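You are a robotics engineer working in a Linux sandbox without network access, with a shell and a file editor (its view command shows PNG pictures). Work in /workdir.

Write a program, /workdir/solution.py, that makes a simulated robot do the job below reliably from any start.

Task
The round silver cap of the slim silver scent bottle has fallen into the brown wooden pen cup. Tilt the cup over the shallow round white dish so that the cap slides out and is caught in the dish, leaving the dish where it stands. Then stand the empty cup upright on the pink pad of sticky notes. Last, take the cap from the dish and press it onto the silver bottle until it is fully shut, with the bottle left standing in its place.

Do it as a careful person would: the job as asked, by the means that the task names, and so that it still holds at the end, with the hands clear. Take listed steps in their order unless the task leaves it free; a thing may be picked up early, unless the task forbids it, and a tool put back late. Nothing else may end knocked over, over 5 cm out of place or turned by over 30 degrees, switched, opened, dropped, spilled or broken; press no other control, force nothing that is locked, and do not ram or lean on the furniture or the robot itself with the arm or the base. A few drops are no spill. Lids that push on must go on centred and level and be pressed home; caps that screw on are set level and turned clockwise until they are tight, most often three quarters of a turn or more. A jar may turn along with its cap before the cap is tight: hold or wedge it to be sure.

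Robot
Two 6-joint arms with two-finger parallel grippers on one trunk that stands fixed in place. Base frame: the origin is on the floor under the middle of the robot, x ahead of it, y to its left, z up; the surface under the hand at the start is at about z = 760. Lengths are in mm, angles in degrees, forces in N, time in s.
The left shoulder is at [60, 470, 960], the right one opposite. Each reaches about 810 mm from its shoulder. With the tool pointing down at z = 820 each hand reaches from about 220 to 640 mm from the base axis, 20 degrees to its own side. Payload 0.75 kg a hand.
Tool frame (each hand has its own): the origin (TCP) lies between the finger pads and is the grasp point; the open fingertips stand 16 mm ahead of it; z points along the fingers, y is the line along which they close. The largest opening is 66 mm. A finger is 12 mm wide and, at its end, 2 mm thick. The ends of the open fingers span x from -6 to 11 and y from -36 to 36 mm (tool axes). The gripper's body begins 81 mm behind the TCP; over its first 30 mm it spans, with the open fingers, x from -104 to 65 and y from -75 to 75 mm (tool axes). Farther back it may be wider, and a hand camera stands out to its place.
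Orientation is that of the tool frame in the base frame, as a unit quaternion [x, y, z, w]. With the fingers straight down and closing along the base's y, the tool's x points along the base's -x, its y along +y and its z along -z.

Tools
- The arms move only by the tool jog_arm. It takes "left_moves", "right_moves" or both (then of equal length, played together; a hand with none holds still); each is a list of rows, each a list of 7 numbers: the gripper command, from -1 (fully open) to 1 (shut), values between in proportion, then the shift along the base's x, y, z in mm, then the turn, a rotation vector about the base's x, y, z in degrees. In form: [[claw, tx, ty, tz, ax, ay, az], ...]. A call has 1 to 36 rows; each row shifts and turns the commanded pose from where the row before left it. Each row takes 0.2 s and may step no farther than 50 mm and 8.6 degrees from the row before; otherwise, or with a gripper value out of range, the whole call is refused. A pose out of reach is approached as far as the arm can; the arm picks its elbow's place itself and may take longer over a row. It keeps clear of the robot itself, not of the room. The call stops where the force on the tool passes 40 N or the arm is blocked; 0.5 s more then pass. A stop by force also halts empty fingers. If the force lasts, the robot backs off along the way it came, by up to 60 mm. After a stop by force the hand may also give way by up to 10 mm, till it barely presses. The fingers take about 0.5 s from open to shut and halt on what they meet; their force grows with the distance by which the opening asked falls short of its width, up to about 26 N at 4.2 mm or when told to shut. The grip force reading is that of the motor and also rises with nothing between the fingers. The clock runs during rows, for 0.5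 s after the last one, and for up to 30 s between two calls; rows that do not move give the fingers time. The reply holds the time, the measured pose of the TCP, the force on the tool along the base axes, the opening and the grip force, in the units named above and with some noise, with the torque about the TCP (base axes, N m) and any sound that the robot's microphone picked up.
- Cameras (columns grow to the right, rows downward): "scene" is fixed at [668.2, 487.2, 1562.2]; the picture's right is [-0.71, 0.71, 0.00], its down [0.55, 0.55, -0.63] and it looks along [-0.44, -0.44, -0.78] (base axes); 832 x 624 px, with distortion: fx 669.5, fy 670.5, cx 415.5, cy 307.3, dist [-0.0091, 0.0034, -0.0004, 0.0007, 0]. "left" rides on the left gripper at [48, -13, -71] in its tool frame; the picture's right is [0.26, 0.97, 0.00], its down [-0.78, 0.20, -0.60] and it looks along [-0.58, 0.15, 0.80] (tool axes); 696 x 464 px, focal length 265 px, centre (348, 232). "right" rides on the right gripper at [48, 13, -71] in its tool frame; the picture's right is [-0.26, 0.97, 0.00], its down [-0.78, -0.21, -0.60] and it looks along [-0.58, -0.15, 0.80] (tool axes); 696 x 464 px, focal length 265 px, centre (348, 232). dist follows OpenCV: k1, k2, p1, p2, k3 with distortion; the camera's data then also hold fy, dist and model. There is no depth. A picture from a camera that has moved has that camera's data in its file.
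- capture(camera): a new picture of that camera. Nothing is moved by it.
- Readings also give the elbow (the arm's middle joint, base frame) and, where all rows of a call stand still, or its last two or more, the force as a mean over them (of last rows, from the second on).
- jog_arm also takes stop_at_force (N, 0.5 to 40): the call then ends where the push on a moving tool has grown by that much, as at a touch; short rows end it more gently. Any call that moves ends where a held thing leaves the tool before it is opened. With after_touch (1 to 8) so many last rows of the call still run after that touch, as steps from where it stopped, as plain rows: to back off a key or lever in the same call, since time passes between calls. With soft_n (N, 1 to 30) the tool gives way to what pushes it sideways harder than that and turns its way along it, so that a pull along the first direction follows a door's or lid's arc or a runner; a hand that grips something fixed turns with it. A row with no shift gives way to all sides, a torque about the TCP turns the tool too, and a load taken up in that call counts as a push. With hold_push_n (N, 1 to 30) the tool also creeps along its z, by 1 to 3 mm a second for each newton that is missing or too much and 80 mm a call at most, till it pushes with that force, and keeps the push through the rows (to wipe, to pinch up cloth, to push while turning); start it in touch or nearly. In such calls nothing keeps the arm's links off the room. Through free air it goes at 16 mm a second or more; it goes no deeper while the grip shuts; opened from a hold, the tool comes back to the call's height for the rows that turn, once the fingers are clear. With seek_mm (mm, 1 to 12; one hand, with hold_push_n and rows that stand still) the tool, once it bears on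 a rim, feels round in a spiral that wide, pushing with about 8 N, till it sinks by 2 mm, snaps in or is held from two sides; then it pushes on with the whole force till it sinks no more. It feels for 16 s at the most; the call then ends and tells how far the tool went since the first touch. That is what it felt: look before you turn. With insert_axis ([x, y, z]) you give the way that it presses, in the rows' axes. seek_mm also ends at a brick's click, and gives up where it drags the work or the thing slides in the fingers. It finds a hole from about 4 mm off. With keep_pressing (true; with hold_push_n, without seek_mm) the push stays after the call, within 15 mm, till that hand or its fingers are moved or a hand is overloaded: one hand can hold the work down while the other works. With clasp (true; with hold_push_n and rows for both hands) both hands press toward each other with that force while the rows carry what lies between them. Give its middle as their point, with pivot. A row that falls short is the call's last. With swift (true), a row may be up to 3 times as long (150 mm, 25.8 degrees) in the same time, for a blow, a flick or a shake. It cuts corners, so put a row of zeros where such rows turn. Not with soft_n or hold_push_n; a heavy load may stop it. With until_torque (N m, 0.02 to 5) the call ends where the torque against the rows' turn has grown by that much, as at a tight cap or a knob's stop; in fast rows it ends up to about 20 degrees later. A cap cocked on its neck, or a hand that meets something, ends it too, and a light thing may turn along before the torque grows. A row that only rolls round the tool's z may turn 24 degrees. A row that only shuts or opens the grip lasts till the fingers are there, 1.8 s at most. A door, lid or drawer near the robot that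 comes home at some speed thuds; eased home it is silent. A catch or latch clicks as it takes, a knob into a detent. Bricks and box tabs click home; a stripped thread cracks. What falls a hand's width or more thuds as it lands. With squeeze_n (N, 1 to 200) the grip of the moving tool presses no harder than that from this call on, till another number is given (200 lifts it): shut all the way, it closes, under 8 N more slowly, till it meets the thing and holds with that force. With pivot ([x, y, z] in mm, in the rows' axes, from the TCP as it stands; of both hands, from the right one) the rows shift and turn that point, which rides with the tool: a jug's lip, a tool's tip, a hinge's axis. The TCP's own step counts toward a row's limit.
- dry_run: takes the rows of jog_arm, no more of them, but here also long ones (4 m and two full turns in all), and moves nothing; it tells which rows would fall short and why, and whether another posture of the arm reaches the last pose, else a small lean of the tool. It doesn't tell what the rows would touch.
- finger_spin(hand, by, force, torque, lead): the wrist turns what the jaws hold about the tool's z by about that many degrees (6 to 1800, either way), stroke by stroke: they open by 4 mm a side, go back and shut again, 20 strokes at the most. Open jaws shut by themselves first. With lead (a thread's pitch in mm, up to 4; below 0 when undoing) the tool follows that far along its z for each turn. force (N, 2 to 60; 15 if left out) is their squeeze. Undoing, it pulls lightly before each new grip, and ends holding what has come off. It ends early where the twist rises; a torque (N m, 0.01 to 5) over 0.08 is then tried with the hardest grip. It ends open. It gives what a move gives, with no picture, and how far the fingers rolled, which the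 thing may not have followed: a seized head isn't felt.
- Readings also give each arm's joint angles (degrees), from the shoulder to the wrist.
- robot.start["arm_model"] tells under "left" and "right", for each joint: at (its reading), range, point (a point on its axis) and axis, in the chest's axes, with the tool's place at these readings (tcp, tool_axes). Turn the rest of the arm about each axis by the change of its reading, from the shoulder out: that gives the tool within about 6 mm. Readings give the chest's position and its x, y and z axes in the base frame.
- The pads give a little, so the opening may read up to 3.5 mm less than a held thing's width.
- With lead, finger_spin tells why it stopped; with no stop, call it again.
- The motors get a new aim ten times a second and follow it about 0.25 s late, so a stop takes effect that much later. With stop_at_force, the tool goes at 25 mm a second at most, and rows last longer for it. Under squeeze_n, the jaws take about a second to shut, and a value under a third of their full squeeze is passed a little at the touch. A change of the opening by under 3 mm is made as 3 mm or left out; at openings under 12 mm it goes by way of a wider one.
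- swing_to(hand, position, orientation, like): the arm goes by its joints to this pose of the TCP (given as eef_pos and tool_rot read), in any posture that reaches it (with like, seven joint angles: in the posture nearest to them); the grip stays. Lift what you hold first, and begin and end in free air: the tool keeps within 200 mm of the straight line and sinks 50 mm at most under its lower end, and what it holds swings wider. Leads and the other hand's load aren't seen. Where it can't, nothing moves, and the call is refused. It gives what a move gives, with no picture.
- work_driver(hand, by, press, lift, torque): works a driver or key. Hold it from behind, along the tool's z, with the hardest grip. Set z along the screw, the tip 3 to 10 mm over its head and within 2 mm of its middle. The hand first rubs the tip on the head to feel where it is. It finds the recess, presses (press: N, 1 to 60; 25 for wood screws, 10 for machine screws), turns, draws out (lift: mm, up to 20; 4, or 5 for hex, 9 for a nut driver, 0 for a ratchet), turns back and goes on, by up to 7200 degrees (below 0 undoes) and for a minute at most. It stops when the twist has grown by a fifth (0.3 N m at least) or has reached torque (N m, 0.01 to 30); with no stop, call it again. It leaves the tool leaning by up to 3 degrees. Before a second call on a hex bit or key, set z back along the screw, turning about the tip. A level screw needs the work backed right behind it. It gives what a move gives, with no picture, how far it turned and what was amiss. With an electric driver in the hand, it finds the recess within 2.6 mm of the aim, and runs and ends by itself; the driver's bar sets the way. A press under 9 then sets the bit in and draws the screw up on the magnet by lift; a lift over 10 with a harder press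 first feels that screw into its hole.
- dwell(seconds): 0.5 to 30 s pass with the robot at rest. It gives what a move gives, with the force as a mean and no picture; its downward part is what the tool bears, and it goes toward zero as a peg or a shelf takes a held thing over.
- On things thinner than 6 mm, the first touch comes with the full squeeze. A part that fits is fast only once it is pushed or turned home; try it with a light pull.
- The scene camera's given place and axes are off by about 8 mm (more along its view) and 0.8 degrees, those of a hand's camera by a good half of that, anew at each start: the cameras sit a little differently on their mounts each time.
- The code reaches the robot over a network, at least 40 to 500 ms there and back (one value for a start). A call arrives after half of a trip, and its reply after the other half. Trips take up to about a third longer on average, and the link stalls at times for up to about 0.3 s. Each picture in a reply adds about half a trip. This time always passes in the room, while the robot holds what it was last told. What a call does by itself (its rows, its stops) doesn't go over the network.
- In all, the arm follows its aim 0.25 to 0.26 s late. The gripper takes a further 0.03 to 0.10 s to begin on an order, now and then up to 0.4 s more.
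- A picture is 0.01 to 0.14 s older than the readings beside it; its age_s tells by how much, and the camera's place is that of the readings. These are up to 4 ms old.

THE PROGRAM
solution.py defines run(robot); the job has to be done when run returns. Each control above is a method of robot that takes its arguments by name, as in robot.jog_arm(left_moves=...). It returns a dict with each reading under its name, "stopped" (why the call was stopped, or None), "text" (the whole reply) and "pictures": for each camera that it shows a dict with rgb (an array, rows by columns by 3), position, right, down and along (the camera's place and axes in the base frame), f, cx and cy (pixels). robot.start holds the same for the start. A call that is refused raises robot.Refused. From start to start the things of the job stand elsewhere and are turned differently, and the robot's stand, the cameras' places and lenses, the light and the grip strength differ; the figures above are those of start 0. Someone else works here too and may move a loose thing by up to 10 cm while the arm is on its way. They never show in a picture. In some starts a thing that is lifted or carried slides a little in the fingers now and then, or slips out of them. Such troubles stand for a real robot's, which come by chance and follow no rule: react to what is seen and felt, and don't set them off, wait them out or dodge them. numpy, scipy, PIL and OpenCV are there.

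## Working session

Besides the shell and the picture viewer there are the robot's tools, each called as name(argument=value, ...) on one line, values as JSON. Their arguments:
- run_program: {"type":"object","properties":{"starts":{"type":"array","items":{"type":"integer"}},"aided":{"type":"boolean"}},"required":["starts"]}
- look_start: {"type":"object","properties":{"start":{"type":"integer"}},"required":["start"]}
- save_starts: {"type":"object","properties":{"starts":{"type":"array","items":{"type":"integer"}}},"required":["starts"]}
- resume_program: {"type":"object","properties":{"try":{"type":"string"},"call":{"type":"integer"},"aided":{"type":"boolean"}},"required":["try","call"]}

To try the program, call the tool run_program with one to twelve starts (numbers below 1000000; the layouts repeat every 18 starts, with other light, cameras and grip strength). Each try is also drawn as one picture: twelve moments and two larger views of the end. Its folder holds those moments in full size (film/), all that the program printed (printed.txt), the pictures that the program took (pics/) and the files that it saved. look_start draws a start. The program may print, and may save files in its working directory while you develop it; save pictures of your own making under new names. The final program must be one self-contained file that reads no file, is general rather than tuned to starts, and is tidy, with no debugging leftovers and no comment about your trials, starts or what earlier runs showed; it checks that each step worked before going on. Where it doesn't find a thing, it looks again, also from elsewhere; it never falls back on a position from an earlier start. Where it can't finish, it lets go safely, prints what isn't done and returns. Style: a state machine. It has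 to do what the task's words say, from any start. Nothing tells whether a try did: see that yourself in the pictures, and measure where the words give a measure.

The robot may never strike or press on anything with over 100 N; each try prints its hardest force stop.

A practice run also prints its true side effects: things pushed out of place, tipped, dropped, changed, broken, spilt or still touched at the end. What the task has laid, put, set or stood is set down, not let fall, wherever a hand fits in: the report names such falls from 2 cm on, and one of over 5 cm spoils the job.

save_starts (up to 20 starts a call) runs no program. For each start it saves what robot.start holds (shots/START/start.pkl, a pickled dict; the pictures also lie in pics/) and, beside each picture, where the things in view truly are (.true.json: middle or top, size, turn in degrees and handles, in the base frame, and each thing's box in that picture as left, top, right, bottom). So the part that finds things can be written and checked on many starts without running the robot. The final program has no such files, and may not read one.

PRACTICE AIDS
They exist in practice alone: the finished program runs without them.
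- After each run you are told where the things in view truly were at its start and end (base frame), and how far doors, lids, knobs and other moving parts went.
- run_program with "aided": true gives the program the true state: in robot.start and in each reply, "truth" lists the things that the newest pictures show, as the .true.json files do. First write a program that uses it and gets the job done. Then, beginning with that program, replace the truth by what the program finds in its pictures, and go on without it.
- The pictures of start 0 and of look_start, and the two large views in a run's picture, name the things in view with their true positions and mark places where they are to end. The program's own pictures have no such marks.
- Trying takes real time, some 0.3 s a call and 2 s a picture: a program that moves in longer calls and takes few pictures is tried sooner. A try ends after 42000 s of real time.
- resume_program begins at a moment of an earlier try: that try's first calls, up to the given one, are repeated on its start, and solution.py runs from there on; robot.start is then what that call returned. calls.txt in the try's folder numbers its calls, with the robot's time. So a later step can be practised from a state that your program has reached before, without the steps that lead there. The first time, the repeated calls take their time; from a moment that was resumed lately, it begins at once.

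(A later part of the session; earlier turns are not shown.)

```bash
cd /workdir/dev; cat t51.py; awk '/-- reach_bottle/{f=1} f' ../runs/044_start20/dbg.txt | sed -n '1,400p' | grep -v "^[0-9]* \(push\|lift\|moved\)" | cut -c1-200 | sed -n '18,125p'
```

```text
from t31 import *
import h
ims=[]
for a in sys.argv[1:]:
  run,calls=a.split(':'); calls=eval('['+calls+']'); lg=logged(run)
  for l,m in views(run):
    if l['call'] in calls:
        v=hand_view(l,m); items=[]
        for k,fit,p,hd,t in lg.get(l['call'],[]):
            sh=dict(load=CAP if l['read'][l['cam']+'_gripper_width']<40 else CUP,bottle=BOTTLE,capped=CAPPED,cap=CAP).get(k)
            if sh: items.append((sh,pose(p,aim(hd,t-90))))
        ims.append(draw(v,items,None,.86,600,400,f"{run} {l['call']}",gamma=.7))
sheet(ims,3)
102 down [ 9.9 14.9 32.8] [3.4, -3.9, 5.2] | cup [564.0, 238.0, 822.0] t0 pad [561.0, 240.0, 765.0] t0 cap [497.0, 42.0, 787.0] t110
-- find_cap 104 244.8
104 plan left [39. 37. 83. 28. 35. 80.] spare 25 pitch 58  | 
106 dish <0.96/0.80 [494.1  40.1 759.2] h148 t1> | dish [495.0, 41.0, 772.0] t0
106 cap 0.90 <0.42/1.00 [509.5  61.8 781.7] h-124 t90> 1.30 | cap [502.0, 48.0, 780.0] t90
106 plan left [  43.   35.   87.    2.   26. -133.] spare 25 pitch 58  | 
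109 dish <0.87/0.80 [494.1  37.6 761.2] h-176 t3> | dish [495.0, 41.0, 772.0] t0
109 cap 0.87 <0.69/1.00 [510.5  60.  782.2] h-123 t93> 1.52 | cap [502.0, 48.0, 780.0] t90
-- reach_cap 109 260.4
109 plan left [ 46.  53.  59.  -6.  52. -74.] spare 1 pitch 73 opening=35 | 
-- take_cap 111 267.1
112 cap <0.65/1.00 [511.8  60.9 784.2] h-124 t91> 1.44 | cap [502.0, 48.0, 780.0] t90
112 other <0.65/1.00 [511.7  60.9 784.4] h-124 t91> 1.44 | 
114 cap <0.71/1.00 [511.1  60.5 783.4] h-124 t91> 1.33 | cap [502.0, 48.0, 780.0] t90
117 cap <0.82/1.00 [510.9  60.3 783.1] h-123 t92> 1.38 | cap [502.0, 48.0, 780.0] t90
120 cap <0.80/1.00 [510.6  60.1 782.9] h-123 t92> 1.39 | cap [502.0, 48.0, 780.0] t90
124 load <0.78/0.78 [510.8  59.2 810.7] h-124 t91> [ 0.1 -0.3  1.2] [ 0.  -1.2 -0.1] 23.90 | cap [502.0, 47.0, 809.0] t90
-- reach_bottle 124 283.1
124 plan left [ 68.  57.  69.  49. -46. -38.] spare 20 pitch 1 heading=-35 | 
   [REFUSED swing_to it found no way there; nothing moved [ 63.7  30.4   0.   80.4  65.3 -10.7 -72. ] ]
   [REFUSED swing_to it found no way there; nothing moved [ 65.3  28.8   0.   83.8  72.5 -18.9 -71.6] ]
   [REFUSED swing_to it found no way there; nothing moved [ 67.   27.3   0.   87.1  79.7 -27.1 -71.2] ]
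129 load <0.73/0.79 [388.6 -62.  889.4] h-37 t17> [0.3 0.1 0. ] [-0.   0.5  0.6] 23.90 | cap [400.0, -61.0, 904.0] t17
129 bottle <0.56/0.72 [ 425.7 -143.4  766.6] h-151 t1> [-34.7  82.8   6. ] | [-29.  78. 125.] t17 b0
-- post_watcher 129 296.5
129 plan right [  16.   16.  118. -112.  -51.   61.] spare 20 pitch 40  | 
134 post <0.62/1.00 [ 425.5 -133.5  757.1] h-74 t2> | 
-- bring_cap_over 134 309.5
137 load <0.76/0.79 [ 414.2 -111.8  905.8] h-40 t17> [-0.2  0.1 -0.3] [-0.  0. -0.] 23.90 | cap [425.0, -112.0, 921.0] t17
137 bottle <0.80/0.26 [ 427.7 -142.1  765.2] h-168 t2> [-10.5  31.   23.8] | [ -4.  27. 142.] t17 b0
138 cross <0.55/0.80 [ 418.5 -107.3  897.8] h-37 t18> <0.64/1.00 [ 424.5 -135.5  757.1] h-40 t1> -1.92 [-9.  29.8 23.8] | [ -4.  27. 142.] t17 b0
-- hook_cap 138 316.0
143 load <0.77/0.78 [ 428.8 -144.   894.6] h-35 t15> [ 0.  -0.4  0.5] [ 0.  -0.6 -0.9] 23.90 | cap [440.0, -144.0, 910.0] t16
143 bottle <0.71/0.32 [ 426.8 -141.7  765. ] h-176 t2> [ 5.1 -2.2 12.8] | [ 11.  -5. 131.] t16 b0
144 cross <0.56/0.79 [ 432.6 -141.7  887.2] h-29 t17> <0.67/1.00 [ 424.4 -136.3  757. ] h-14 t1> -0.88 [ 5.9 -2.6 12.8] | [ 11.  -5. 131.] t16 b0
157 load <0.72/0.78 [ 424.5 -143.1  889.6] h-32 t14> [-0.2  0.  -0.2] [ 0.  -0.2 -0.3] 23.90 | cap [435.0, -143.0, 905.0] t16
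157 bottle <0.58/0.44 [ 426.5 -142.1  765.3] h177 t2> [ 1.4 -1.1  7.6] | [  6.  -4. 126.] t16 b0
158 cross <0.58/0.78 [ 428.4 -140.4  882.2] h-24 t16> <0.63/0.98 [ 424.7 -136.1  756.9] h-12 t1> -0.67 [ 2.  -1.5  7.6] | [  6.  -3. 126.] t16 b0
171 load <0.63/0.79 [ 421.6 -143.2  881.8] h-30 t14> [0.2 0.1 0.2] [ 0.  -0.  -0.3] 23.90 | cap [432.0, -142.0, 897.0] t15
    -1.0,0.2,7.6(2) -1.0,0.2,7.6(2) -1.2,0.3,7.2(3) -1.2,0.2,7.3(3) -0.6,0.5,6.1(3) -0.0,0.8,4.4(2) -0.5,0.2,4.4(3) -0.8,-0.3,4.1(3) -1.1,0.0,2.9(3) -0.9,-0.5,1.1(2) -0.8,-1.1,0.1(3) -0.8,-1.1,0.1(4)
171 hooked [-0.8 -1.6 -0.2] [0. 0. 0.] | [  3.  -3. 118.] t15 b0
-- lift_cap_off 171 352.3
173 load <0.67/0.78 [ 423.5 -144.   883.5] h-34 t15> [-0.4  0.   0.2] [-0.  -0.1  0.4] 23.90 | cap [434.0, -144.0, 899.0] t16
173 bottle <0.55/0.42 [ 426.6 -142.   765.2] h178 t2> [ 0.7 -2.1  1.5] | [  5.  -5. 120.] t16 b0
174 cross <0.68/0.77 [ 426.9 -141.1  876.1] h-31 t16> <0.69/0.83 [ 424.6 -135.9  756.6] h-9 t1> -0.05 [ 0.8 -2.1  1.5] | [  5.  -5. 120.] t16 b0
-- hook_cap 174 355.5
207 load <0.73/0.79 [ 428.2 -146.4  894.6] h-35 t13> [ 0.4  0.  -0.4] [-0.   0.2  0.8] 23.90 | cap [439.0, -146.0, 911.0] t14
207 bottle <0.63/0.32 [ 427.1 -142.   765.3] h178 t2> [ 5.5 -4.6 12.6] | [ 10.  -7. 132.] t14 b0
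208 cross <0.61/0.79 [ 432.  -143.8  887.3] h-25 t15> <0.66/1.00 [ 424.6 -136.2  756.9] h-14 t1> 0.17 [ 5.3 -4.5 12.6] | [ 10.  -7. 132.] t14 b0
212 load <0.69/0.78 [ 426.3 -144.2  889.4] h-33 t13> [ 0.   0.1 -0.3] [ 0.   0.1 -0.3] 23.90 | cap [437.0, -144.0, 905.0] t14
212 bottle <0.54/0.41 [ 426.6 -142.2  765.4] h173 t2> [ 3.9 -2.6  7.3] | [  8.  -5. 126.] t14 b0
213 cross <0.62/0.78 [ 430.7 -141.   881.9] h-24 t15> <0.64/0.98 [ 424.6 -136.4  756.9] h-3 t1> -0.26 [ 4.2 -2.7  7.3] | [  8.  -5. 126.] t14 b0
221 load <0.64/0.79 [ 423.2 -143.1  880.6] h-31 t13> [-0.1  0.   0.3] [ 0.  -0.3 -0.5] 23.90 | cap [434.0, -142.0, 896.0] t14
    -0.0,0.3,15.4(0) -0.5,-0.7,14.8(0) -0.2,-1.0,12.6(0) -0.2,-0.1,10.4(0) -0.6,-0.7,9.9(0) 0.0,0.3,7.3(0) 0.1,0.3,7.0(1) -0.2,-0.5,6.7(1) 0.1,-0.5,5.5(1) 0.2,0.3,3.3(1) 0.4,0.5,2.2(1) 0.2,0.7,-0.8(0)
221 hooked [ 1.  -1.6 -1.6] [ 1.1 -0.7  0. ] | [  5.  -3. 117.] t14 b0
-- lift_cap_off 221 407.1
223 load <0.65/0.79 [ 424.8 -143.6  881.4] h-36 t14> [ 0.  -0.   0.3] [-0.  -0.3  0.2] 23.90 | cap [435.0, -143.0, 897.0] t16
223 bottle <0.63/0.35 [ 429.4 -142.3  765.2] h175 t3> [ 1.9 -1.9 -0.4] | [  6.  -4. 118.] t16 b0
224 cross <0.69/0.78 [ 427.9 -140.9  874. ] h-34 t17> <0.73/0.79 [ 424.9 -135.3  756.3] h-33 t1> -0.07 [ 2.  -1.9 -0.4] | [  6.  -4. 118.] t16 b0
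-- hook_cap 224 409.7
235 load <0.73/0.78 [ 424.6 -142.1  894.7] h-41 t14> [-0.1 -0.5 -0.4] [0.  0.6 0.1] 23.90 | cap [435.0, -142.0, 910.0] t15
235 bottle <0.71/0.34 [ 427.9 -142.6  765.4] h172 t2> [ 1.1 -0.1 12.6] | [  6.  -3. 131.] t15 b0
236 cross <0.63/0.78 [ 428.7 -139.8  887.1] h-32 t15> <0.65/1.00 [ 424.7 -136.   757. ] h-23 t1> -1.01 [ 2.  -0.6 12.6] | [  6.  -3. 131.] t15 b0
260 load <0.70/0.78 [ 427.5 -140.7  889.8] h-38 t13> [ 0.1  0.3 -0.1] [-0.   0.2  0.4] 23.90 | cap [438.0, -140.0, 906.0] t13
260 bottle <0.64/0.43 [ 427.2 -142.7  765.4] h179 t2> [4.4 2.  7.7] | [  9.  -1. 127.] t13 b0
261 cross <0.61/0.80 [ 431.9 -137.6  882.1] h-28 t14> <0.63/1.00 [ 424.6 -136.1  757. ] h-19 t1> -1.20 [5.4 1.3 7.7] | [  9.  -1. 127.] t13 b0
271 load <0.66/0.77 [ 421.9 -143.2  878.7] h-32 t15> [-0.1 -0.3  0.5] [-0.1  2.1 -1.3] 23.90 | cap [432.0, -142.0, 894.0] t13
    0.1,0.9,11.6(0) 0.1,1.3,11.7(0) 0.6,1.8,10.1(0) 0.7,3.8,7.7(0) -0.5,2.3,8.0(1) -0.3,1.7,6.5(1) -0.8,0.4,4.0(0) 0.5,0.8,0.9(0) 0.7,0.5,-0.7(0) 1.1,0.1,-1.9(0) 1.0,0.0,-1.9(2) 1.0,0.1,-1.9(3)
271 hooked [-0.1 -1.1 -3.4] [-1.1  0.7  0. ] | [  3.  -3. 115.] t13 b0
-- lift_cap_off 271 459.7
273 load <0.62/0.76 [ 424.4 -145.5  884. ] h-33 t16> [-0.5  0.1  0.7] [-0.   0.1 -0.7] 23.90 | cap [434.0, -145.0, 900.0] t14
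273 bottle <0.51/0.42 [ 424.7 -141.5  765.6] h-157 t1> [ 1.5 -3.2  1.7] | [  5.  -6. 121.] t14 b0
274 cross <0.62/0.78 [ 428.1 -140.2  876.3] h-33 t16> <0.69/0.85 [ 424.7 -135.7  756.5] h-22 t1> -0.03 [ 1.6 -3.2  1.7] | [  5.  -6. 121.] t14 b0
-- hook_cap 274 462.8
290 load <0.74/0.78 [ 425.1 -142.6  894.3] h-46 t14> [ 0.5  0.3 -1.4] [-0.  -2.   2.1] 23.90 | cap [436.0, -143.0, 910.0] t15
290 bottle <0.61/0.35 [ 426.3 -141.2  765.5] h-166 t2> [ 2.  -0.6 12.1] | [  7.  -4. 131.] t15 b0
291 cross <0.63/0.77 [ 429.5 -139.9  886.4] h-32 t14> <0.63/1.00 [ 424.7 -136.2  756.8] h-12 t1> -0.95 [ 2.9 -1.1 12.1] | [  7.  -4. 131.] t15 b0
314 load <0.63/0.78 [ 427.2 -142.7  887.6] h-43 t11> [ 0.4 -0.1  0.5] [-0.  -0.7  0.2] 23.90 | cap [437.0, -142.0, 903.0] t13
314 bottle <0.72/0.39 [ 425.6 -143.   765.6] h-177 t1> [3.5 0.4 5.1] | [  8.  -3. 124.] t13 b0
315 cross <0.61/0.80 [ 431.1 -140.4  879.6] h-26 t12> <0.64/0.94 [ 424.7 -136.   756.4] h5 t1> -1.87 [ 5.1 -0.5  5.1] | [  8.  -3. 124.] t13 b0
321 load <0.66/0.78 [ 424.  -142.7  881.9] h-42 t11> [-0.4  0.4  0.3] [ 0.  -0.2 -0.1] 23.90 | cap [434.0, -141.0, 897.0] t13
    0.2,-0.4,12.6(0) 0.2,-0.4,12.9(0) -0.1,0.1,13.4(0) -0.1,0.9,10.6(0) -0.1,1.0,10.2(0) 0.8,1.6,8.6(0) 0.6,1.7,8.0(0) -0.2,1.7,5.1(0) -0.6,1.0,4.5(0) -0.7,-0.2,3.4(1) -1.0,-0.7,3.1(1) -0.6,-0.6,1.5(1
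321 hooked [ 1.9 -0.5 -0.6] [0. 0. 0.] | [  5.  -2. 118.] t13 b0
-- lift_cap_off 321 514.8
323 load <0.66/0.78 [ 424.8 -143.   881.9] h-47 t13> [ 0.  -0.1 -0.2] [-0.   0.   0.1] 23.90 | cap [435.0, -143.0, 897.0] t14
323 bottle <0.66/0.36 [ 428.2 -143.1  765.7] h-179 t2> [ 0.8  0.2 -0.5] | [  6.  -4. 118.] t14 b0
324 cross <0.69/0.79 [ 428.2 -140.5  874. ] h-36 t15> <0.70/0.79 [ 424.9 -135.7  756.3] h9 t1> -1.80 [ 2.3 -0.7 -0.5] | [  6.  -4. 118.] t14 b0
-- hook_cap 324 517.4
334 load <0.77/0.78 [ 426.6 -142.2  893.8] h-36 t16> [-0.  -0.5 -0.4] [ 0.   0.6 -0.8] 23.90 | cap [438.0, -143.0, 909.0] t17
334 bottle <0.70/0.35 [ 427.1 -141.8  765.4] h175 t2> [ 3.3 -0.8 11.7] | [  9.  -4. 130.] t17 b0
335 cross <0.65/0.78 [ 430.3 -140.   886.1] h-28 t17> <0.66/1.00 [ 424.4 -136.6  756.8] h10 t1> -0.51 [ 3.7 -1.  11.7] | [  9.  -4. 130.] t17 b0
347 load <0.74/0.79 [ 426.1 -141.5  889.8] h-36 t15> [0.2 0.2 0.3] [-0.  -0.2  0.6] 23.90 | cap [437.0, -141.0, 906.0] t16
347 bottle <0.63/0.43 [ 427.4 -142.4  765. ] h-179 t2> [2.2 0.9 8.1] | [  8.  -2. 127.] t16 b0
348 cross <0.58/0.80 [ 429.8 -139.   882.4] h-24 t16> <0.63/1.00 [ 424.4 -137.1  756.9] h12 t1> -1.31 [3.4 0.3 8.1] | [  8.  -2. 127.] t16 b0
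371 load <0.66/0.79 [ 421.8 -140.4  876.5] h-33 t13> [ 0.1 -0.  -0.1] [-0.  -0.2  0. ] 23.90 | cap [433.0, -139.0, 892.0] t15
    -0.6,0.0,6.3(2) -0.4,-0.3,7.1(3) 0.1,-0.1,6.1(3) 0.4,0.2,5.1(3) 0.1,-0.9,5.9(3) 0.3,-0.6,4.6(3) 0.2,-0.6,4.8(4) 0.3,0.3,1.7(3) -0.0,-0.0,1.0(3) -0.9,-0.1,-1.0(2) -1.2,-0.4,-1.6(3) -0.9,-0.2,-2.8(3
371 hooked [-0.8  1.4 -5.1] [1.1 0.7 0. ] | [  4.  -1. 113.] t15 b1
-- level_cap 371 568.0
378 level [ 0.3  1.4 -4.7] | [  4.   0. 114.] t8 b1
387 level [-0.   0.6 -0.8] | [  5.   1. 118.] t3 b0
390 level [-0.7  0.8 -8.3] | [  4.   2. 117.] t4 b0
391 level [-1.9  1.1 -9.1] | [  3.   2. 118.] t4 b1
   [call 392 jog_arm None ['heard: thud'] ]
-- reach_top 396 606.5
396 plan right [42. 29. 80.  0. 66. -0.] spare 49 pitch 86  | 
-- press_cap 401 623.9
402 capped <0.51/1.00 [ 419.8 -145.5  745.3] h22 t1> 0.65 1.00 0.64 | [165.  81.  -7.] t90 b0
405 capped <0.40/1.00 [ 423.8 -145.1  741.4] h155 t1> 0.46 1.00 0.50 | [165.  81.  -7.] t90 b0
```

```bash
cd /workdir; ls; wc -l src/*; cp -r src old/src9; cat src/a_base.py src/b_shapes.py
```

```text
dev
old
pics
runs
shots
solution.py
src
start0
tmp
   106 src/a_base.py
   156 src/b_shapes.py
   215 src/c_vision.py
   289 src/d_arm.py
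   104 src/e_room.py
   356 src/f_plans.py
   258 src/g_find.py
    89 src/h_table.py
    66 src/i_gauge.py
   602 src/j_job.py
  2241 total
"""Pour the scent bottle's cap from the pen cup into the dish, stand the cup on the
sticky notes, and press the cap onto the bottle.

Lengths are in mm and angles in degrees. A pose is a 4 x 4 matrix in the base frame.
A thing's own frame has its origin in the middle of its foot and z along its axis.
"""
import collections
import contextlib
import copy
import functools
import itertools
import math
import re

import cv2
import numpy as np
from scipy.spatial.transform import Rotation

TABLE = 760.0
UP = np.array([0.0, 0.0, 1.0])


# ---------------------------------------------------------------- rigid motions

def turn(vector):
    return cv2.Rodrigues(np.radians(np.asarray(vector, float)))[0]


def turn_vector(rotation):
    return Rotation.from_matrix(rotation).as_rotvec(degrees=True)


def about_x(angle):
    c, s = math.cos(math.radians(angle)), math.sin(math.radians(angle))
    return np.array([[1, 0, 0], [0, c, -s], [0, s, c]])


def about_y(angle):
    c, s = math.cos(math.radians(angle)), math.sin(math.radians(angle))
    return np.array([[c, 0, s], [0, 1, 0], [-s, 0, c]])


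def about_z(angle):
    c, s = math.cos(math.radians(angle)), math.sin(math.radians(angle))
    return np.array([[c, -s, 0], [s, c, 0], [0, 0, 1]])


def aim(heading, pitch, roll=0.0):
    """Axes whose z has this heading and points down by pitch."""
    return about_z(heading) @ about_y(90 + pitch) @ about_z(roll)


def pose(place=(0, 0, 0), axes=None):
    result = np.eye(4)
    result[:3, 3] = place
    if axes is not None:
        result[:3, :3] = axes
    return result


def inverse(frame):
    return pose(-frame[:3, 3] @ frame[:3, :3], frame[:3, :3].T)


def carry(frame, points):
    return np.asarray(points, float) @ frame[:3, :3].T + frame[:3, 3]


def shifted(frame, shift):
    return pose(frame[:3, 3] + shift, frame[:3, :3])


def turned(frame, rotation, pivot):
    return pose(pivot + rotation @ (frame[:3, 3] - pivot), rotation @ frame[:3, :3])


def difference(start, end):
    """The shift and the rotation vector that lead from one pose to another."""
    return end[:3, 3] - start[:3, 3], turn_vector(end[:3, :3] @ start[:3, :3].T)


def size(vector):
    return float(np.linalg.norm(vector))


def unit(vector):
    return vector / max(size(vector), 1e-9)


def wrap(angle, period=360.0):
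    return (angle + period / 2) % period - period / 2


def heading_of(vector):
    return math.degrees(math.atan2(vector[1], vector[0]))


def angle_between(a, b):
    return math.degrees(math.acos(np.clip(unit(a) @ unit(b), -1, 1)))


def align(a, b):
    """The smallest rotation that takes direction a to direction b."""
    return turn(unit(np.cross(a, b)) * angle_between(a, b))


# ---------------------------------------------------------------- shapes
# outline(eye) gives the edges seen from eye, in the thing's frame: points and tangents.

def line_points(start, end, count):
    along = (np.arange(count) + 0.5) / count
    return start + (end - start) * along[:, None], np.tile(unit(end - start), (count, 1))


def ring_points(radius, height, count, phase=0.0):
    a = phase + (np.arange(count) + 0.5) * 2 * np.pi / count
    return (np.c_[radius * np.cos(a), radius * np.sin(a), np.full(count, height)],
            np.c_[-np.sin(a), np.cos(a), np.zeros(count)])


def joined(parts):
    return tuple(np.vstack([np.zeros((0, 3)), *(part[k] for part in parts)]) for k in (0, 1))


class Shape:
    """profile lists (radius, height) from the foot up; spacing is that of outline points."""

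    def __init__(self, profile, spacing):
        self.profile = np.array(profile, float)
        self.spacing = spacing
        self.height = self.profile[-1, 1]
        self.radius = self.profile[:, 0].max()
        self.middle = UP * self.height / 2
        self.hull = np.vstack([ring_points(r, z, 12)[0] for r, z in self.profile])

    def count(self, length):
        return max(1, round(length / self.spacing))

    def wall(self, heights):
        """The radius to keep out of."""
        return np.interp(heights, self.profile[:, 1], self.profile[:, 0])

    def distance(self, points):
        """Roughly how far points lie outside the solid."""
        heights = points[..., 2]
        side = np.hypot(points[..., 0], points[..., 1]) - self.wall(heights)
        ends = np.maximum(-heights, heights - self.height)
        return np.where((side > 0) & (ends > 0), np.hypot(side, ends), np.maximum(side, ends))


class Prism(Shape):
    """A convex solid whose sides face along x and at equal steps from there."""

    def __init__(self, profile, spacing, sides, rim):
        super().__init__(profile, spacing)
        self.sides, self.rim = sides, rim
        self.corners = np.array([ring_points(r, z, sides)[0] for r, z in self.profile])
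        self.hull = self.corners.reshape(-1, 3)

    def outline(self, eye):
        here, after = self.corners, np.roll(self.corners, -1, axis=1)
        normals = np.cross(after[:-1] - here[:-1], here[1:] - here[:-1])
        facing = np.vstack([[eye[2] < 0] * self.sides, ((eye - here[:-1]) * normals).sum(2) > 0,
                            [eye[2] > self.height] * self.sides])
        edges = [(here[k, j], after[k, j]) for k, j in np.argwhere(facing[:-1] != facing[1:])]
        upright = facing[1:-1] != np.roll(facing[1:-1], 1, axis=1)
        edges += [(here[k, j], here[k + 1, j]) for k, j in np.argwhere(upright)]
        if eye[2] - self.height > 0.15 * size(eye):
            rim = ring_points(self.rim, self.height, self.sides)[0]
            edges += [(rim[j - 1], rim[j]) for j in range(self.sides) if facing[-2, j - 1]]
        return joined([line_points(a, b, self.count(size(b - a))) for a, b in edges])


class Lathe(Shape):
    """A round solid; creases are the places in the profile that show as rings."""

    def __init__(self, profile, spacing, creases, sparse_below=0.0):
        super().__init__(profile, spacing)
        self.creases, self.sparse_below = creases, sparse_below

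    def wall(self, heights):
        return self.radius

    def outline(self, eye):
        reach, facing = max(math.hypot(eye[0], eye[1]), 1e-6), math.atan2(eye[1], eye[0])
        parts = []
        for (r0, z0), (r1, z1) in zip(self.profile[:-1], self.profile[1:]):
            cosine = (r0 + (r1 - r0) / (z1 - z0) * (eye[2] - z0)) / reach
            if abs(cosine) < 1:
                thinning = 3 if z1 <= self.sparse_below else 1
                count = self.count(math.hypot(r1 - r0, z1 - z0) / thinning)
                for a in (facing - math.acos(cosine), facing + math.acos(cosine)):
                    out = np.array([math.cos(a), math.sin(a), 0])
                    parts.append(line_points(out * r0 + UP * z0, out * r1 + UP * z1, count))
        for radius, height in self.profile[self.creases]:
            thinning = 3 if height < self.sparse_below else 1
            parts.append(ring_points(radius, height, self.count(2 * np.pi * radius / thinning), facing))
        points, tangents = joined(parts)
        rays = eye - points
        rays /= np.linalg.norm(rays, axis=1)[:, None]
        steps = points[:, None] + rays[:, None] * np.geomspace(0.6, self.height, 20)[None, :, None]
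        wall = np.interp(steps[..., 2], self.profile[:, 1], self.profile[:, 0], left=0, right=0)
        seen = ~(np.hypot(steps[..., 0], steps[..., 1]) < wall - 0.1).any(1)
        return points[seen], tangents[seen]


class Bowl(Shape):
    """An open dish: its rim and, where the rim does not hide it, the edge of its floor."""

    def __init__(self, profile, spacing, floor):
        super().__init__(profile, spacing)
        self.floor = floor

    def surface(self, radii):
        return np.interp(radii, [self.floor[0] + 2, self.radius - 1], [8, self.height + 1])

    def distance(self, points):
        radii = np.hypot(points[..., 0], points[..., 1])
        above = points[..., 2] - self.surface(radii)
        side = radii - self.radius - 1
        return np.where(side > 0, np.hypot(side, np.maximum(above, 0)), above * np.interp(radii, [25, 35], [1, 0.8]))

    def outline(self, eye):
        points, tangents = ring_points(*self.floor, self.count(np.pi * self.floor[0]))
        crossing = points + (eye - points) * (self.height - self.floor[1]) / (eye[2] - self.floor[1])
        seen = (np.hypot(crossing[:, 0], crossing[:, 1]) < self.radius - 4) & (eye[2] > self.height)
        return joined([ring_points(self.radius, self.height, self.count(2 * np.pi * self.radius)),
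                       (points[seen], tangents[seen])])


class Fingers:
    """The edges of both fingers near their tips, in the tool's frame."""
    middle = np.array([3.0, 0.0, 16.0])

    def __init__(self, opening):
        half = opening / 2 - 0.1
        tip_front, tip_back = np.array([7.7, half, 16]), np.array([-2.0, half, 16])
        back, outer_tip = np.array([-16.6, half + 4, -25]), np.array([7.7, half + 2.3, 16])
        outer = np.array([14.1, half + 15.3, -15])
        edges = [(tip_front, tip_back, 0.1, 0.9, 8), (tip_back, back, 0.03, 1, 20), (outer_tip, outer, 0.04, 1, 20)]
        points, tangents = joined([line_points(a + (b - a) * s, a + (b - a) * e, n) for a, b, s, e, n in edges])
        wedge = np.array([tip_front, tip_back, outer_tip, tip_back + (back - tip_back) * 2.2,
                          outer_tip + (outer - outer_tip) * 2.2, [20, half + 3, -52]])
        mirror = np.array([1, -1, 1])
        self.edges = joined([(points, tangents), (points * mirror, tangents * mirror)])
        self.wedges = (wedge, wedge * mirror)

    def outline(self, eye):
        return self.edges


CUP = Prism([(27.8, 0), (38.4, 92.6), (29.3, 105)], 3.5, sides=6, rim=28.2)
PAD = Prism([(53.7, 0), (53.7, 10)], 4.0, sides=4, rim=53.7)
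DISH = Bowl([(31, 0), (54, 23)], 4.0, floor=(30, 4))
BOTTLE = Lathe([(14.6, 0), (12.6, 8), (12.7, 23), (13.4, 39), (15.6, 60), (17.6, 75.4), (15.75, 92.7), (6.7, 102.8),
                (6.3, 115.5), (4.0, 115.6), (4.0, 121.5)], 1.5, creases=[0, 5, 6, 7, 8, 10], sparse_below=76)
CAP = Lathe([(9.3, 0), (12.9, 5.9), (9.5, 13.7), (13.2, 21.9), (12.95, 31.3), (3.6, 39.2)], 1.5, creases=range(6))
NECK, SEAT = 116.8, 106.5
CAPPED = Lathe([*BOTTLE.profile[:8], (6.6, SEAT - 0.1), *(CAP.profile + [0, SEAT])], 1.5,
               creases=[0, 5, 6, 7, 9, 10, 11, 12, 13, 14], sparse_below=76)
```

```bash
cd /workdir; cat src/d_arm.py src/e_room.py
```

```text
# ---------------------------------------------------------------- the arms

class Setback(Exception):
    """A step did not go as planned."""


def block(xs, ys, zs, spacing=20.0):
    lines = [np.linspace(a, b, 1 + math.ceil(abs(b - a) / spacing)) for a, b in (xs, ys, zs)]
    return np.array(list(itertools.product(*lines)))


def straight(start, end, pace=15.0):
    """Poses along a straight move, without the first; pace is the mm from one to the next."""
    shift, spin = difference(start, end)
    count = max(1, math.ceil(max(size(shift), 4 * size(spin)) / pace))
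    return [pose(start[:3, 3] + shift * k / count, turn(spin * k / count) @ start[:3, :3])
            for k in range(1, count + 1)]


def blend(start, end, pace=2.5):
    """Postures along an even move of all joints, without the first."""
    count = max(1, math.ceil(np.abs((end - start) * [1, 1, 1, 0.4, 0.6, 0.4]).max() / pace))
    return [start + (end - start) * k / count for k in range(1, count + 1)]


class Chain:
    """An arm's geometry. A posture is: waist, shoulder, elbow, forearm roll, wrist, tool roll.
    The elbow stays well bent, because near full stretch its friction reads as a large force."""
    UPPER, FOREARM, HAND, CROOK = 305.94, 300.0, 200.0, 11.31
    LOW = np.array([-170, -99, 44, -168, -100, -168])
    HIGH = np.array([170, 65, 170, 168, 120, 168])

    def __init__(self, name):
        self.name, self.sign = name, -1 if name == "left" else 1
        self.shoulder = np.array([60.0, -470.0 * self.sign, 960.0])
        self.blocks = [block((-31, 31), (-68, 68), (-105, -72)), block((-104, -50), (-23, 23), (-125, -88), 12),
                       block((42, 65), (4 * self.sign, 26 * self.sign), (-90, -68)),
                       block((-25, 25), (-35, 35), (-225, -125), 25)]
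        self.body = np.vstack(self.blocks)

    def links(self, posture):
        """The elbow, the wrist and the tool's pose."""
        waist = about_z(self.sign * posture[0])
        forearm = waist @ about_y(posture[1] + posture[2])
        elbow = self.shoulder + waist @ about_y(posture[1] + self.CROOK)[:, 2] * self.UPPER
        wrist = elbow + forearm[:, 2] * self.FOREARM
        axes = forearm @ about_z(self.sign * posture[3]) @ about_y(posture[4]) @ about_z(self.sign * posture[5])
        return elbow, wrist, pose(wrist + axes[:, 2] * self.HAND, axes)

    def forward(self, posture):
        return self.links(posture)[2]

    def postures(self, frame, spare=0.0):
        """The postures that reach a pose with at least spare degrees left to every limit."""
        reach = frame[:3, 3] - frame[:3, 2] * self.HAND - self.shoulder
        cosine = (reach @ reach - self.UPPER ** 2 - self.FOREARM ** 2) / (2 * self.UPPER * self.FOREARM)
        if abs(cosine) > 1:
            return []
        bend = math.acos(cosine)
        upper = math.degrees(math.atan2(math.hypot(reach[0], reach[1]), reach[2])
                             - math.atan2(self.FOREARM * math.sin(bend), self.UPPER + self.FOREARM * cosine))
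        waist, bend = heading_of(reach), math.degrees(bend)
        hand = (about_z(waist) @ about_y(upper + bend)).T @ frame[:3, :3]
        wrist = math.degrees(math.acos(min(1.0, max(-1.0, hand[2, 2]))))
        roll, spin = heading_of(hand[:, 2]), heading_of((-hand[2, 0], hand[2, 1]))
        found = [np.array([self.sign * waist, upper - self.CROOK, bend + self.CROOK, self.sign * wrap(roll + flip),
                           wrist * side, self.sign * wrap(spin + flip)]) for flip, side in ((0, 1), (180, -1))]
        return [posture for posture in found if self.leeway(posture) >= spare]

    def leeway(self, posture):
        return min((posture - self.LOW).min(), (self.HIGH - posture).min())

    def posture(self, frame, near, spare=0.0):
        return min(self.postures(frame, spare), key=lambda found: np.abs(found - near).sum(), default=None)

    def trace(self, frames, start, spare=0.0):
        """The postures along a run of poses, or None where the arm cannot follow it smoothly."""
        path = [start]
        for frame in frames:
            posture = self.posture(frame, path[-1], spare)
            if posture is None or np.abs(posture - path[-1]).max() > 50:
                return None
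            path.append(posture)
        return path[1:]

    def balls(self, posture):
        """Balls that cover the forearm and the hand, with some room to spare."""
        elbow, wrist, tool = self.links(posture)
        hand = [((0, 0, -10), 50), ((0, 40, -80), 70), ((0, -40, -80), 70), ((-70, 0, -105), 60),
                ((50, 13 * self.sign, -80), 50), ((0, 0, -150), 70)]
        forearm = [(place, 70) for place in np.linspace(wrist, elbow, 5)]
        return [(carry(tool, place), radius) for place, radius in hand] + forearm

    def radial(self, point):
        return heading_of(point - self.shoulder)


class Arm(Chain):
    """Moves an arm. Friction leaves each joint a dead band, so the commands lead the motion."""
    DEAD_BAND = np.array([0.2, 2.2, 0.6, 0.2, 0.4, 0.2])
    STRAIGHT_WRIST = 8.0

    def __init__(self, rig, name):
        super().__init__(name)
        self.rig, self.claw, self.lead = rig, -1.0, np.zeros(6)
        self.mount, self.load = np.eye(4), None

    def reading(self, name):
        return self.rig.readings[f"{self.name}_{name}"]

    @property
    def tool(self):
        return pose(self.reading("eef_pos"), Rotation.from_quat(self.reading("tool_rot")).as_matrix())

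    @property
    def held(self):
        return self.tool @ self.load.frame

    @property
    def opening(self):
        return self.reading("gripper_width")

    @property
    def joints(self):
        coarse = np.delete(np.array(self.reading("joint angles"), float), 2)
        fine = self.posture(self.tool, coarse, -30)
        return coarse if fine is None or np.abs(fine - coarse).max() > 4 else fine

    def parts(self):
        """Sets of points whose hulls cover the arm and what it holds."""
        elbow, wrist, tool = self.links(self.joints)
        cube = block(*[(-40, 40)] * 3, 80)
        limbs = [np.vstack([cube + a, cube + b]) for a, b in ((self.shoulder, elbow), (elbow, wrist))]
        hand = [*self.blocks, *Fingers(self.opening).wedges, *([self.load.points] if self.load else [])]
        return limbs + [carry(tool, points) for points in hand]

    def send(self, rows, **options):
        rows = [[float(value) for value in (self.claw, *row)] for row in rows]
        return self.rig.call("jog_arm", **{self.name + "_moves": rows}, **options)

    def drive(self, path, **options):
        """Runs through postures that lie close together. Gives the reason if it was stopped."""
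        here = self.joints
        frames = [self.forward(here + self.lead)]
        for before, after in zip([here, *path], path):
            self.lead = np.clip(self.lead + 8 * (after - before), -self.DEAD_BAND / 2, self.DEAD_BAND / 2)
            frames += straight(frames[-1], self.forward(after + self.lead), 30)
        rows = [np.concatenate(difference(a, b)) for a, b in zip(frames, frames[1:])]
        for first in range(0, len(rows), 36):
            stopped = self.send(rows[first:first + 36], **options)
            if stopped:
                return stopped
        return None

    def swing(self, posture):
        frame, lead = self.forward(posture), np.sign(posture - self.joints) * self.DEAD_BAND / 2
        stopped = self.rig.call("swing_to", hand=self.name, position=frame[:3, 3].tolist(),
                                orientation=Rotation.from_matrix(frame[:3, :3]).as_quat().tolist(),
                                like=np.insert(posture, 2, 0).tolist())
        self.lead = lead
        return stopped

    def run(self, path):
        """Follows a path of postures, and swings by the joints where the wrist is nearly straight."""
        bent = [self.is_bent(before, after) for before, after in zip([self.joints, *path], path)]
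        first = 0
        while first < len(path):
            end = next((k for k in range(first, len(path)) if bent[k] != bent[first]), len(path))
            if bent[first]:
                stopped = self.drive(path[first:end])
            else:
                end, stopped = self.swing_along(path, first, min(end, first + 10))
            if stopped:
                raise Setback(f"the {self.name} arm was stopped ({stopped})")
            if size(self.tool[:3, 3] - self.forward(path[end - 1])[:3, 3]) > 45:
                raise Setback(f"the {self.name} arm fell short of its aim")
            first = end

    def swing_along(self, path, first, end):
        """Swings to the posture before end, or to one near it if that is refused."""
        for other in (end, end + 2, end + 4, end - 2, end + 7):
            if first < other <= len(path):
                with contextlib.suppress(Setback):
                    return other, self.swing(path[other - 1])
        return end, self.drive(path[first:end])

    def is_bent(self, before, after):
        return before[4] * after[4] > 0 and min(abs(before[4]), abs(after[4])) > self.STRAIGHT_WRIST

    def line(self, frame, pace=15.0):
        path = self.trace(straight(self.tool, frame, pace), self.joints, -4)
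        if path is None:
            raise Setback(f"the {self.name} arm cannot make a straight move")
        return path

    def move(self, frame, pace=15.0, within=None):
        """Goes straight to a pose; with within, it then corrects until it is that near."""
        stopped = self.drive(self.line(frame, pace))
        if stopped:
            raise Setback(f"the {self.name} arm was stopped ({stopped})")
        if within:
            self.settle(frame, within)

    def lower(self, frame):
        """Goes slowly towards a pose, and stops at a touch. An early stop may be friction, so it tries once more."""
        for force in (13, 20):
            if not self.drive(self.line(frame, 3), stop_at_force=force) or self.tool[2, 3] < frame[2, 3] + 5:
                return

    def settle(self, frame, within):
        for _ in range(8):
            shift, spin = difference(self.tool, frame)
            if size(shift) < within and size(spin) < 1.2 + within / 2:
                return
            self.nudge(0.85 * shift, 0.85 * spin)

    def nudge(self, shift, spin, reluctance=None, **options):
        """A small step that puts place before turn, and spares the sticky shoulder if it can."""
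        here, lead = self.joints, self.lead
        start, weights = self.forward(here), np.array([1, 1, 1, 0.7, 0.7, 0.7])
        slopes = np.array([np.concatenate(difference(start, self.forward(here + step))) * 100 * weights
                           for step in np.eye(6) / 100]).T
        for damping in (reluctance or 0.05, 1e4):
            step = np.linalg.solve(slopes.T @ slopes + np.diag([0.05, damping, 0.05, 0.05, 0.05, 0.05]),
                                   slopes.T @ (np.r_[shift, spin] * weights))
            if abs(step[1]) > 0.3:
                break
        if self.drive([here + step], **options):
            raise Setback(f"the {self.name} arm was stopped in a small step")
        lost = step + self.lead - lead - (self.joints - here)
        self.lead = np.clip(lead + lost, -self.DEAD_BAND / 2, self.DEAD_BAND / 2)

    def creep(self, shift):
        """A small shift of the command as it stands, with no lead."""
        if self.send([np.r_[shift, 0, 0, 0]]):
            raise Setback(f"the {self.name} arm was stopped in a small step")

    def grip(self, opening, **options):
        self.claw = 1 - opening / 33
        self.send([np.zeros(6)] * 3, **options)

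    def look(self):
        view = View(self.rig.picture(self.name))
        tool = self.tool
        view.camera = tool @ self.mount @ inverse(tool) @ view.camera
        for wedge in Fingers(self.opening).wedges:
            view.hide(carry(tool, wedge))
        return view

    def calibrate(self):
        """Finds how the camera sits on its mount from where it shows the fingers."""
        view, tool, fingers = View(self.rig.picture(self.name)), self.tool, Fingers(self.opening)
        seeds = [shifted(tool, depth * unit(tool[:3, 3] - view.eye)) for depth in range(-9, 10, 3)]
        fits = [refine([view], fingers, seed, Prior(tool, 5, 0.5)) for seed in sweep(view, fingers, seeds, 35, 3)]
        best = max(fits, key=lambda fit: view.agreement(fingers, fit)[0])
        self.mount = inverse(best) @ tool
        note("mount", view.agreement(fingers, best)[0], self.mount[:3, 3])


class Rig:
    """The robot and its latest readings."""

    def __init__(self, robot):
        self.robot, self.readings, self.sounds = robot, robot.start, []
        self.arms = [Arm(self, "left"), Arm(self, "right")]

    def other(self, arm):
        return self.arms[arm is self.arms[0]]

    def ask(self, control, **arguments):
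        try:
            reply = getattr(self.robot, control)(**arguments)
        except self.robot.Refused as refusal:
            raise Setback(f"{control} was refused ({refusal})") from refusal
        self.sounds += re.findall(r"heard: *(.*)", reply["text"])
        return reply

    def call(self, control, **arguments):
        """Moves the robot. Gives the reason if it was stopped."""
        self.readings = self.ask(control, **arguments)
        return self.readings["stopped"]

    def heard(self, sound):
        return any(sound in each for each in self.sounds)

    def picture(self, camera):
        return self.ask("capture", camera=camera)["pictures"][camera]


# ---------------------------------------------------------------- keeping clear

def finger_corners(opening):
    """Sets of points on both fingers in the tool's frame, each with the room that it needs."""
    depths = np.array([16, 8, 0, -8, -16, -27, -38, -50, -70])
    sides = np.interp(depths, [-70, -25, 16], [-28, -17, -3]), np.interp(depths, [-70, -15, 16], [28, 14.5, 8.5])
    faces = np.interp(depths, [-70, -25, -10], [6, 4, 0]), np.interp(depths, [-50, -15, 16], [30, 15.5, 2.5])
    points = np.vstack([np.c_[x, sign * (opening / 2 + y), depths] for x in sides for y in faces for sign in (1, -1)])
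    needs = np.interp(points[:, 2], [-50, -15, 16], [8, 4, 1])
    return [(points[needs == need], need) for need in np.unique(needs)]


class Load:
    """A held thing, its pose in the tool's frame, and how well that fitted the last picture."""

    def __init__(self, shape, frame, fit=math.inf):
        self.shape, self.frame, self.fit = shape, frame, fit
        rings = np.linspace(0, shape.height, 2 + int(shape.height / 20))
        radii = np.interp(rings, shape.profile[:, 1], shape.profile[:, 0])
        self.points = carry(frame, np.vstack([shape.hull] + [ring_points(r, z, 12)[0] for r, z in zip(radii, rings)]))

    def differs(self, other):
        """Whether it sits so differently in the fingers that a plan made for the other does not hold."""
        shift = carry(self.frame - other.frame, self.shape.middle)
        return size(shift) > 5 or angle_between(self.frame[:3, 2], other.frame[:3, 2]) > 5


class Room:
    """What a hand has to keep clear of: the table, the robot's own deck, the things of the job,
    the unknown clutter that may stand farther off than back, and balls that cover the other arm."""
    DECK_EDGE, DECK_TOP = 195.0, 835.0
    LOW_CLUTTER, TALL_CLUTTER = 12.0, 130.0

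    def __init__(self, things, back, balls=()):
        self.things = {shape: inverse(frame) for shape, frame in things.items()}
        self.back, self.balls = back, balls

    def gaps(self, points, skip=()):
        """How near the points come to each obstacle."""
        x, z = points[..., 0], points[..., 2]
        found = {"table": z - TABLE, "deck": np.maximum(x - self.DECK_EDGE, z - self.DECK_TOP),
                 "clutter": np.maximum(self.back - x, z - TABLE - self.TALL_CLUTTER)}
        found |= {shape: shape.distance(carry(into, points))
                  for shape, into in self.things.items() if shape not in skip}
        if self.balls:
            found["arm"] = np.array([np.linalg.norm(points - place, axis=-1) - radius for place, radius in self.balls])
        return {obstacle: float(gaps.min()) for obstacle, gaps in found.items()}

    def margins(self, arm, path, opening=66.0, load=None, touching=()):
        """The room to spare from each obstacle along a path; fingers and load may meet the things in touching."""
        links = [arm.links(posture) for posture in path]
        tools = np.array([tool for _, _, tool in links])

        def placed(points):
            return points @ tools[:, :3, :3].transpose(0, 2, 1) + tools[:, None, :3, 3]

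        parts = [(np.array([np.linspace(wrist, elbow, 8) for elbow, wrist, _ in links]), 45, ())]
        parts += [(placed(points), need, touching) for points, need in finger_corners(opening)]
        parts += [(placed(load.points), 0, touching)] if load else []
        spare = {obstacle: gap - (self.LOW_CLUTTER if obstacle == "table" else 8)
                 for obstacle, gap in self.gaps(placed(arm.body)).items()}
        for points, need, skip in parts:
            for obstacle, gap in self.gaps(points, skip).items():
                spare[obstacle] = min(spare[obstacle], gap - need)
        return spare

    def clearance(self, *arguments, **options):
        return min(self.margins(*arguments, **options).values())


def raised(arm, posture, lift):
    """A posture with the tool higher up, drawn in towards the shoulder as far as need be."""
    frame = arm.forward(posture)
    inward = unit((arm.shoulder - arm.links(posture)[1]) * [1, 1, 0])
    for draw in (0, 20, 50):
        found = arm.posture(shifted(frame, UP * lift + inward * draw), posture)
        if found is not None:
            return found
    return posture - [0, lift / 8, 0, 0, 0, 0]


def route(arm, room, start, goal, opening=66.0, load=None, steepest=180.0):
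    """A path through free air, over whatever is in the way, or None. It comes
    close to an obstacle only if its ends do, and leans the load by steepest at most."""
    ends = room.margins(arm, [start, goal], opening, load)
    best, best_merit = None, -math.inf
    for first, last in ((0, 0), (40, 0), (0, 40), (40, 40), (100, 0), (0, 100), (100, 40), (40, 100), (100, 100),
                        (170, 100), (100, 170), (170, 170)):
        corners = [start, *[raised(arm, p, lift) for p, lift in ((start, first), (goal, last)) if lift], goal]
        path = [posture for a, b in zip(corners, corners[1:]) for posture in blend(a, b)]
        leans = [angle_between((arm.forward(p) @ load.frame)[:3, 2], UP) for p in path] if load else [0]
        spare = room.margins(arm, path, opening, load)
        if max(leans) > max(steepest, leans[0] + 3) or any(spare[each] < min(ends[each] - 2, 6) for each in ends):
            continue
        midway = room.margins(arm, path[3:-3], opening, load) if len(path) > 6 else ends
        lack = (sum(max(0.0, min(ends[each] - 2, 35) - spare[each]) for each in ends)
                + sum(max(0.0, 35 - gap) for gap in midway.values()) * (len(path) > 6))
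        if -lack - 0.15 * len(path) > best_merit:
            best, best_merit = path, -lack - 0.15 * len(path)
            if lack < 1:
                break
    return best
```

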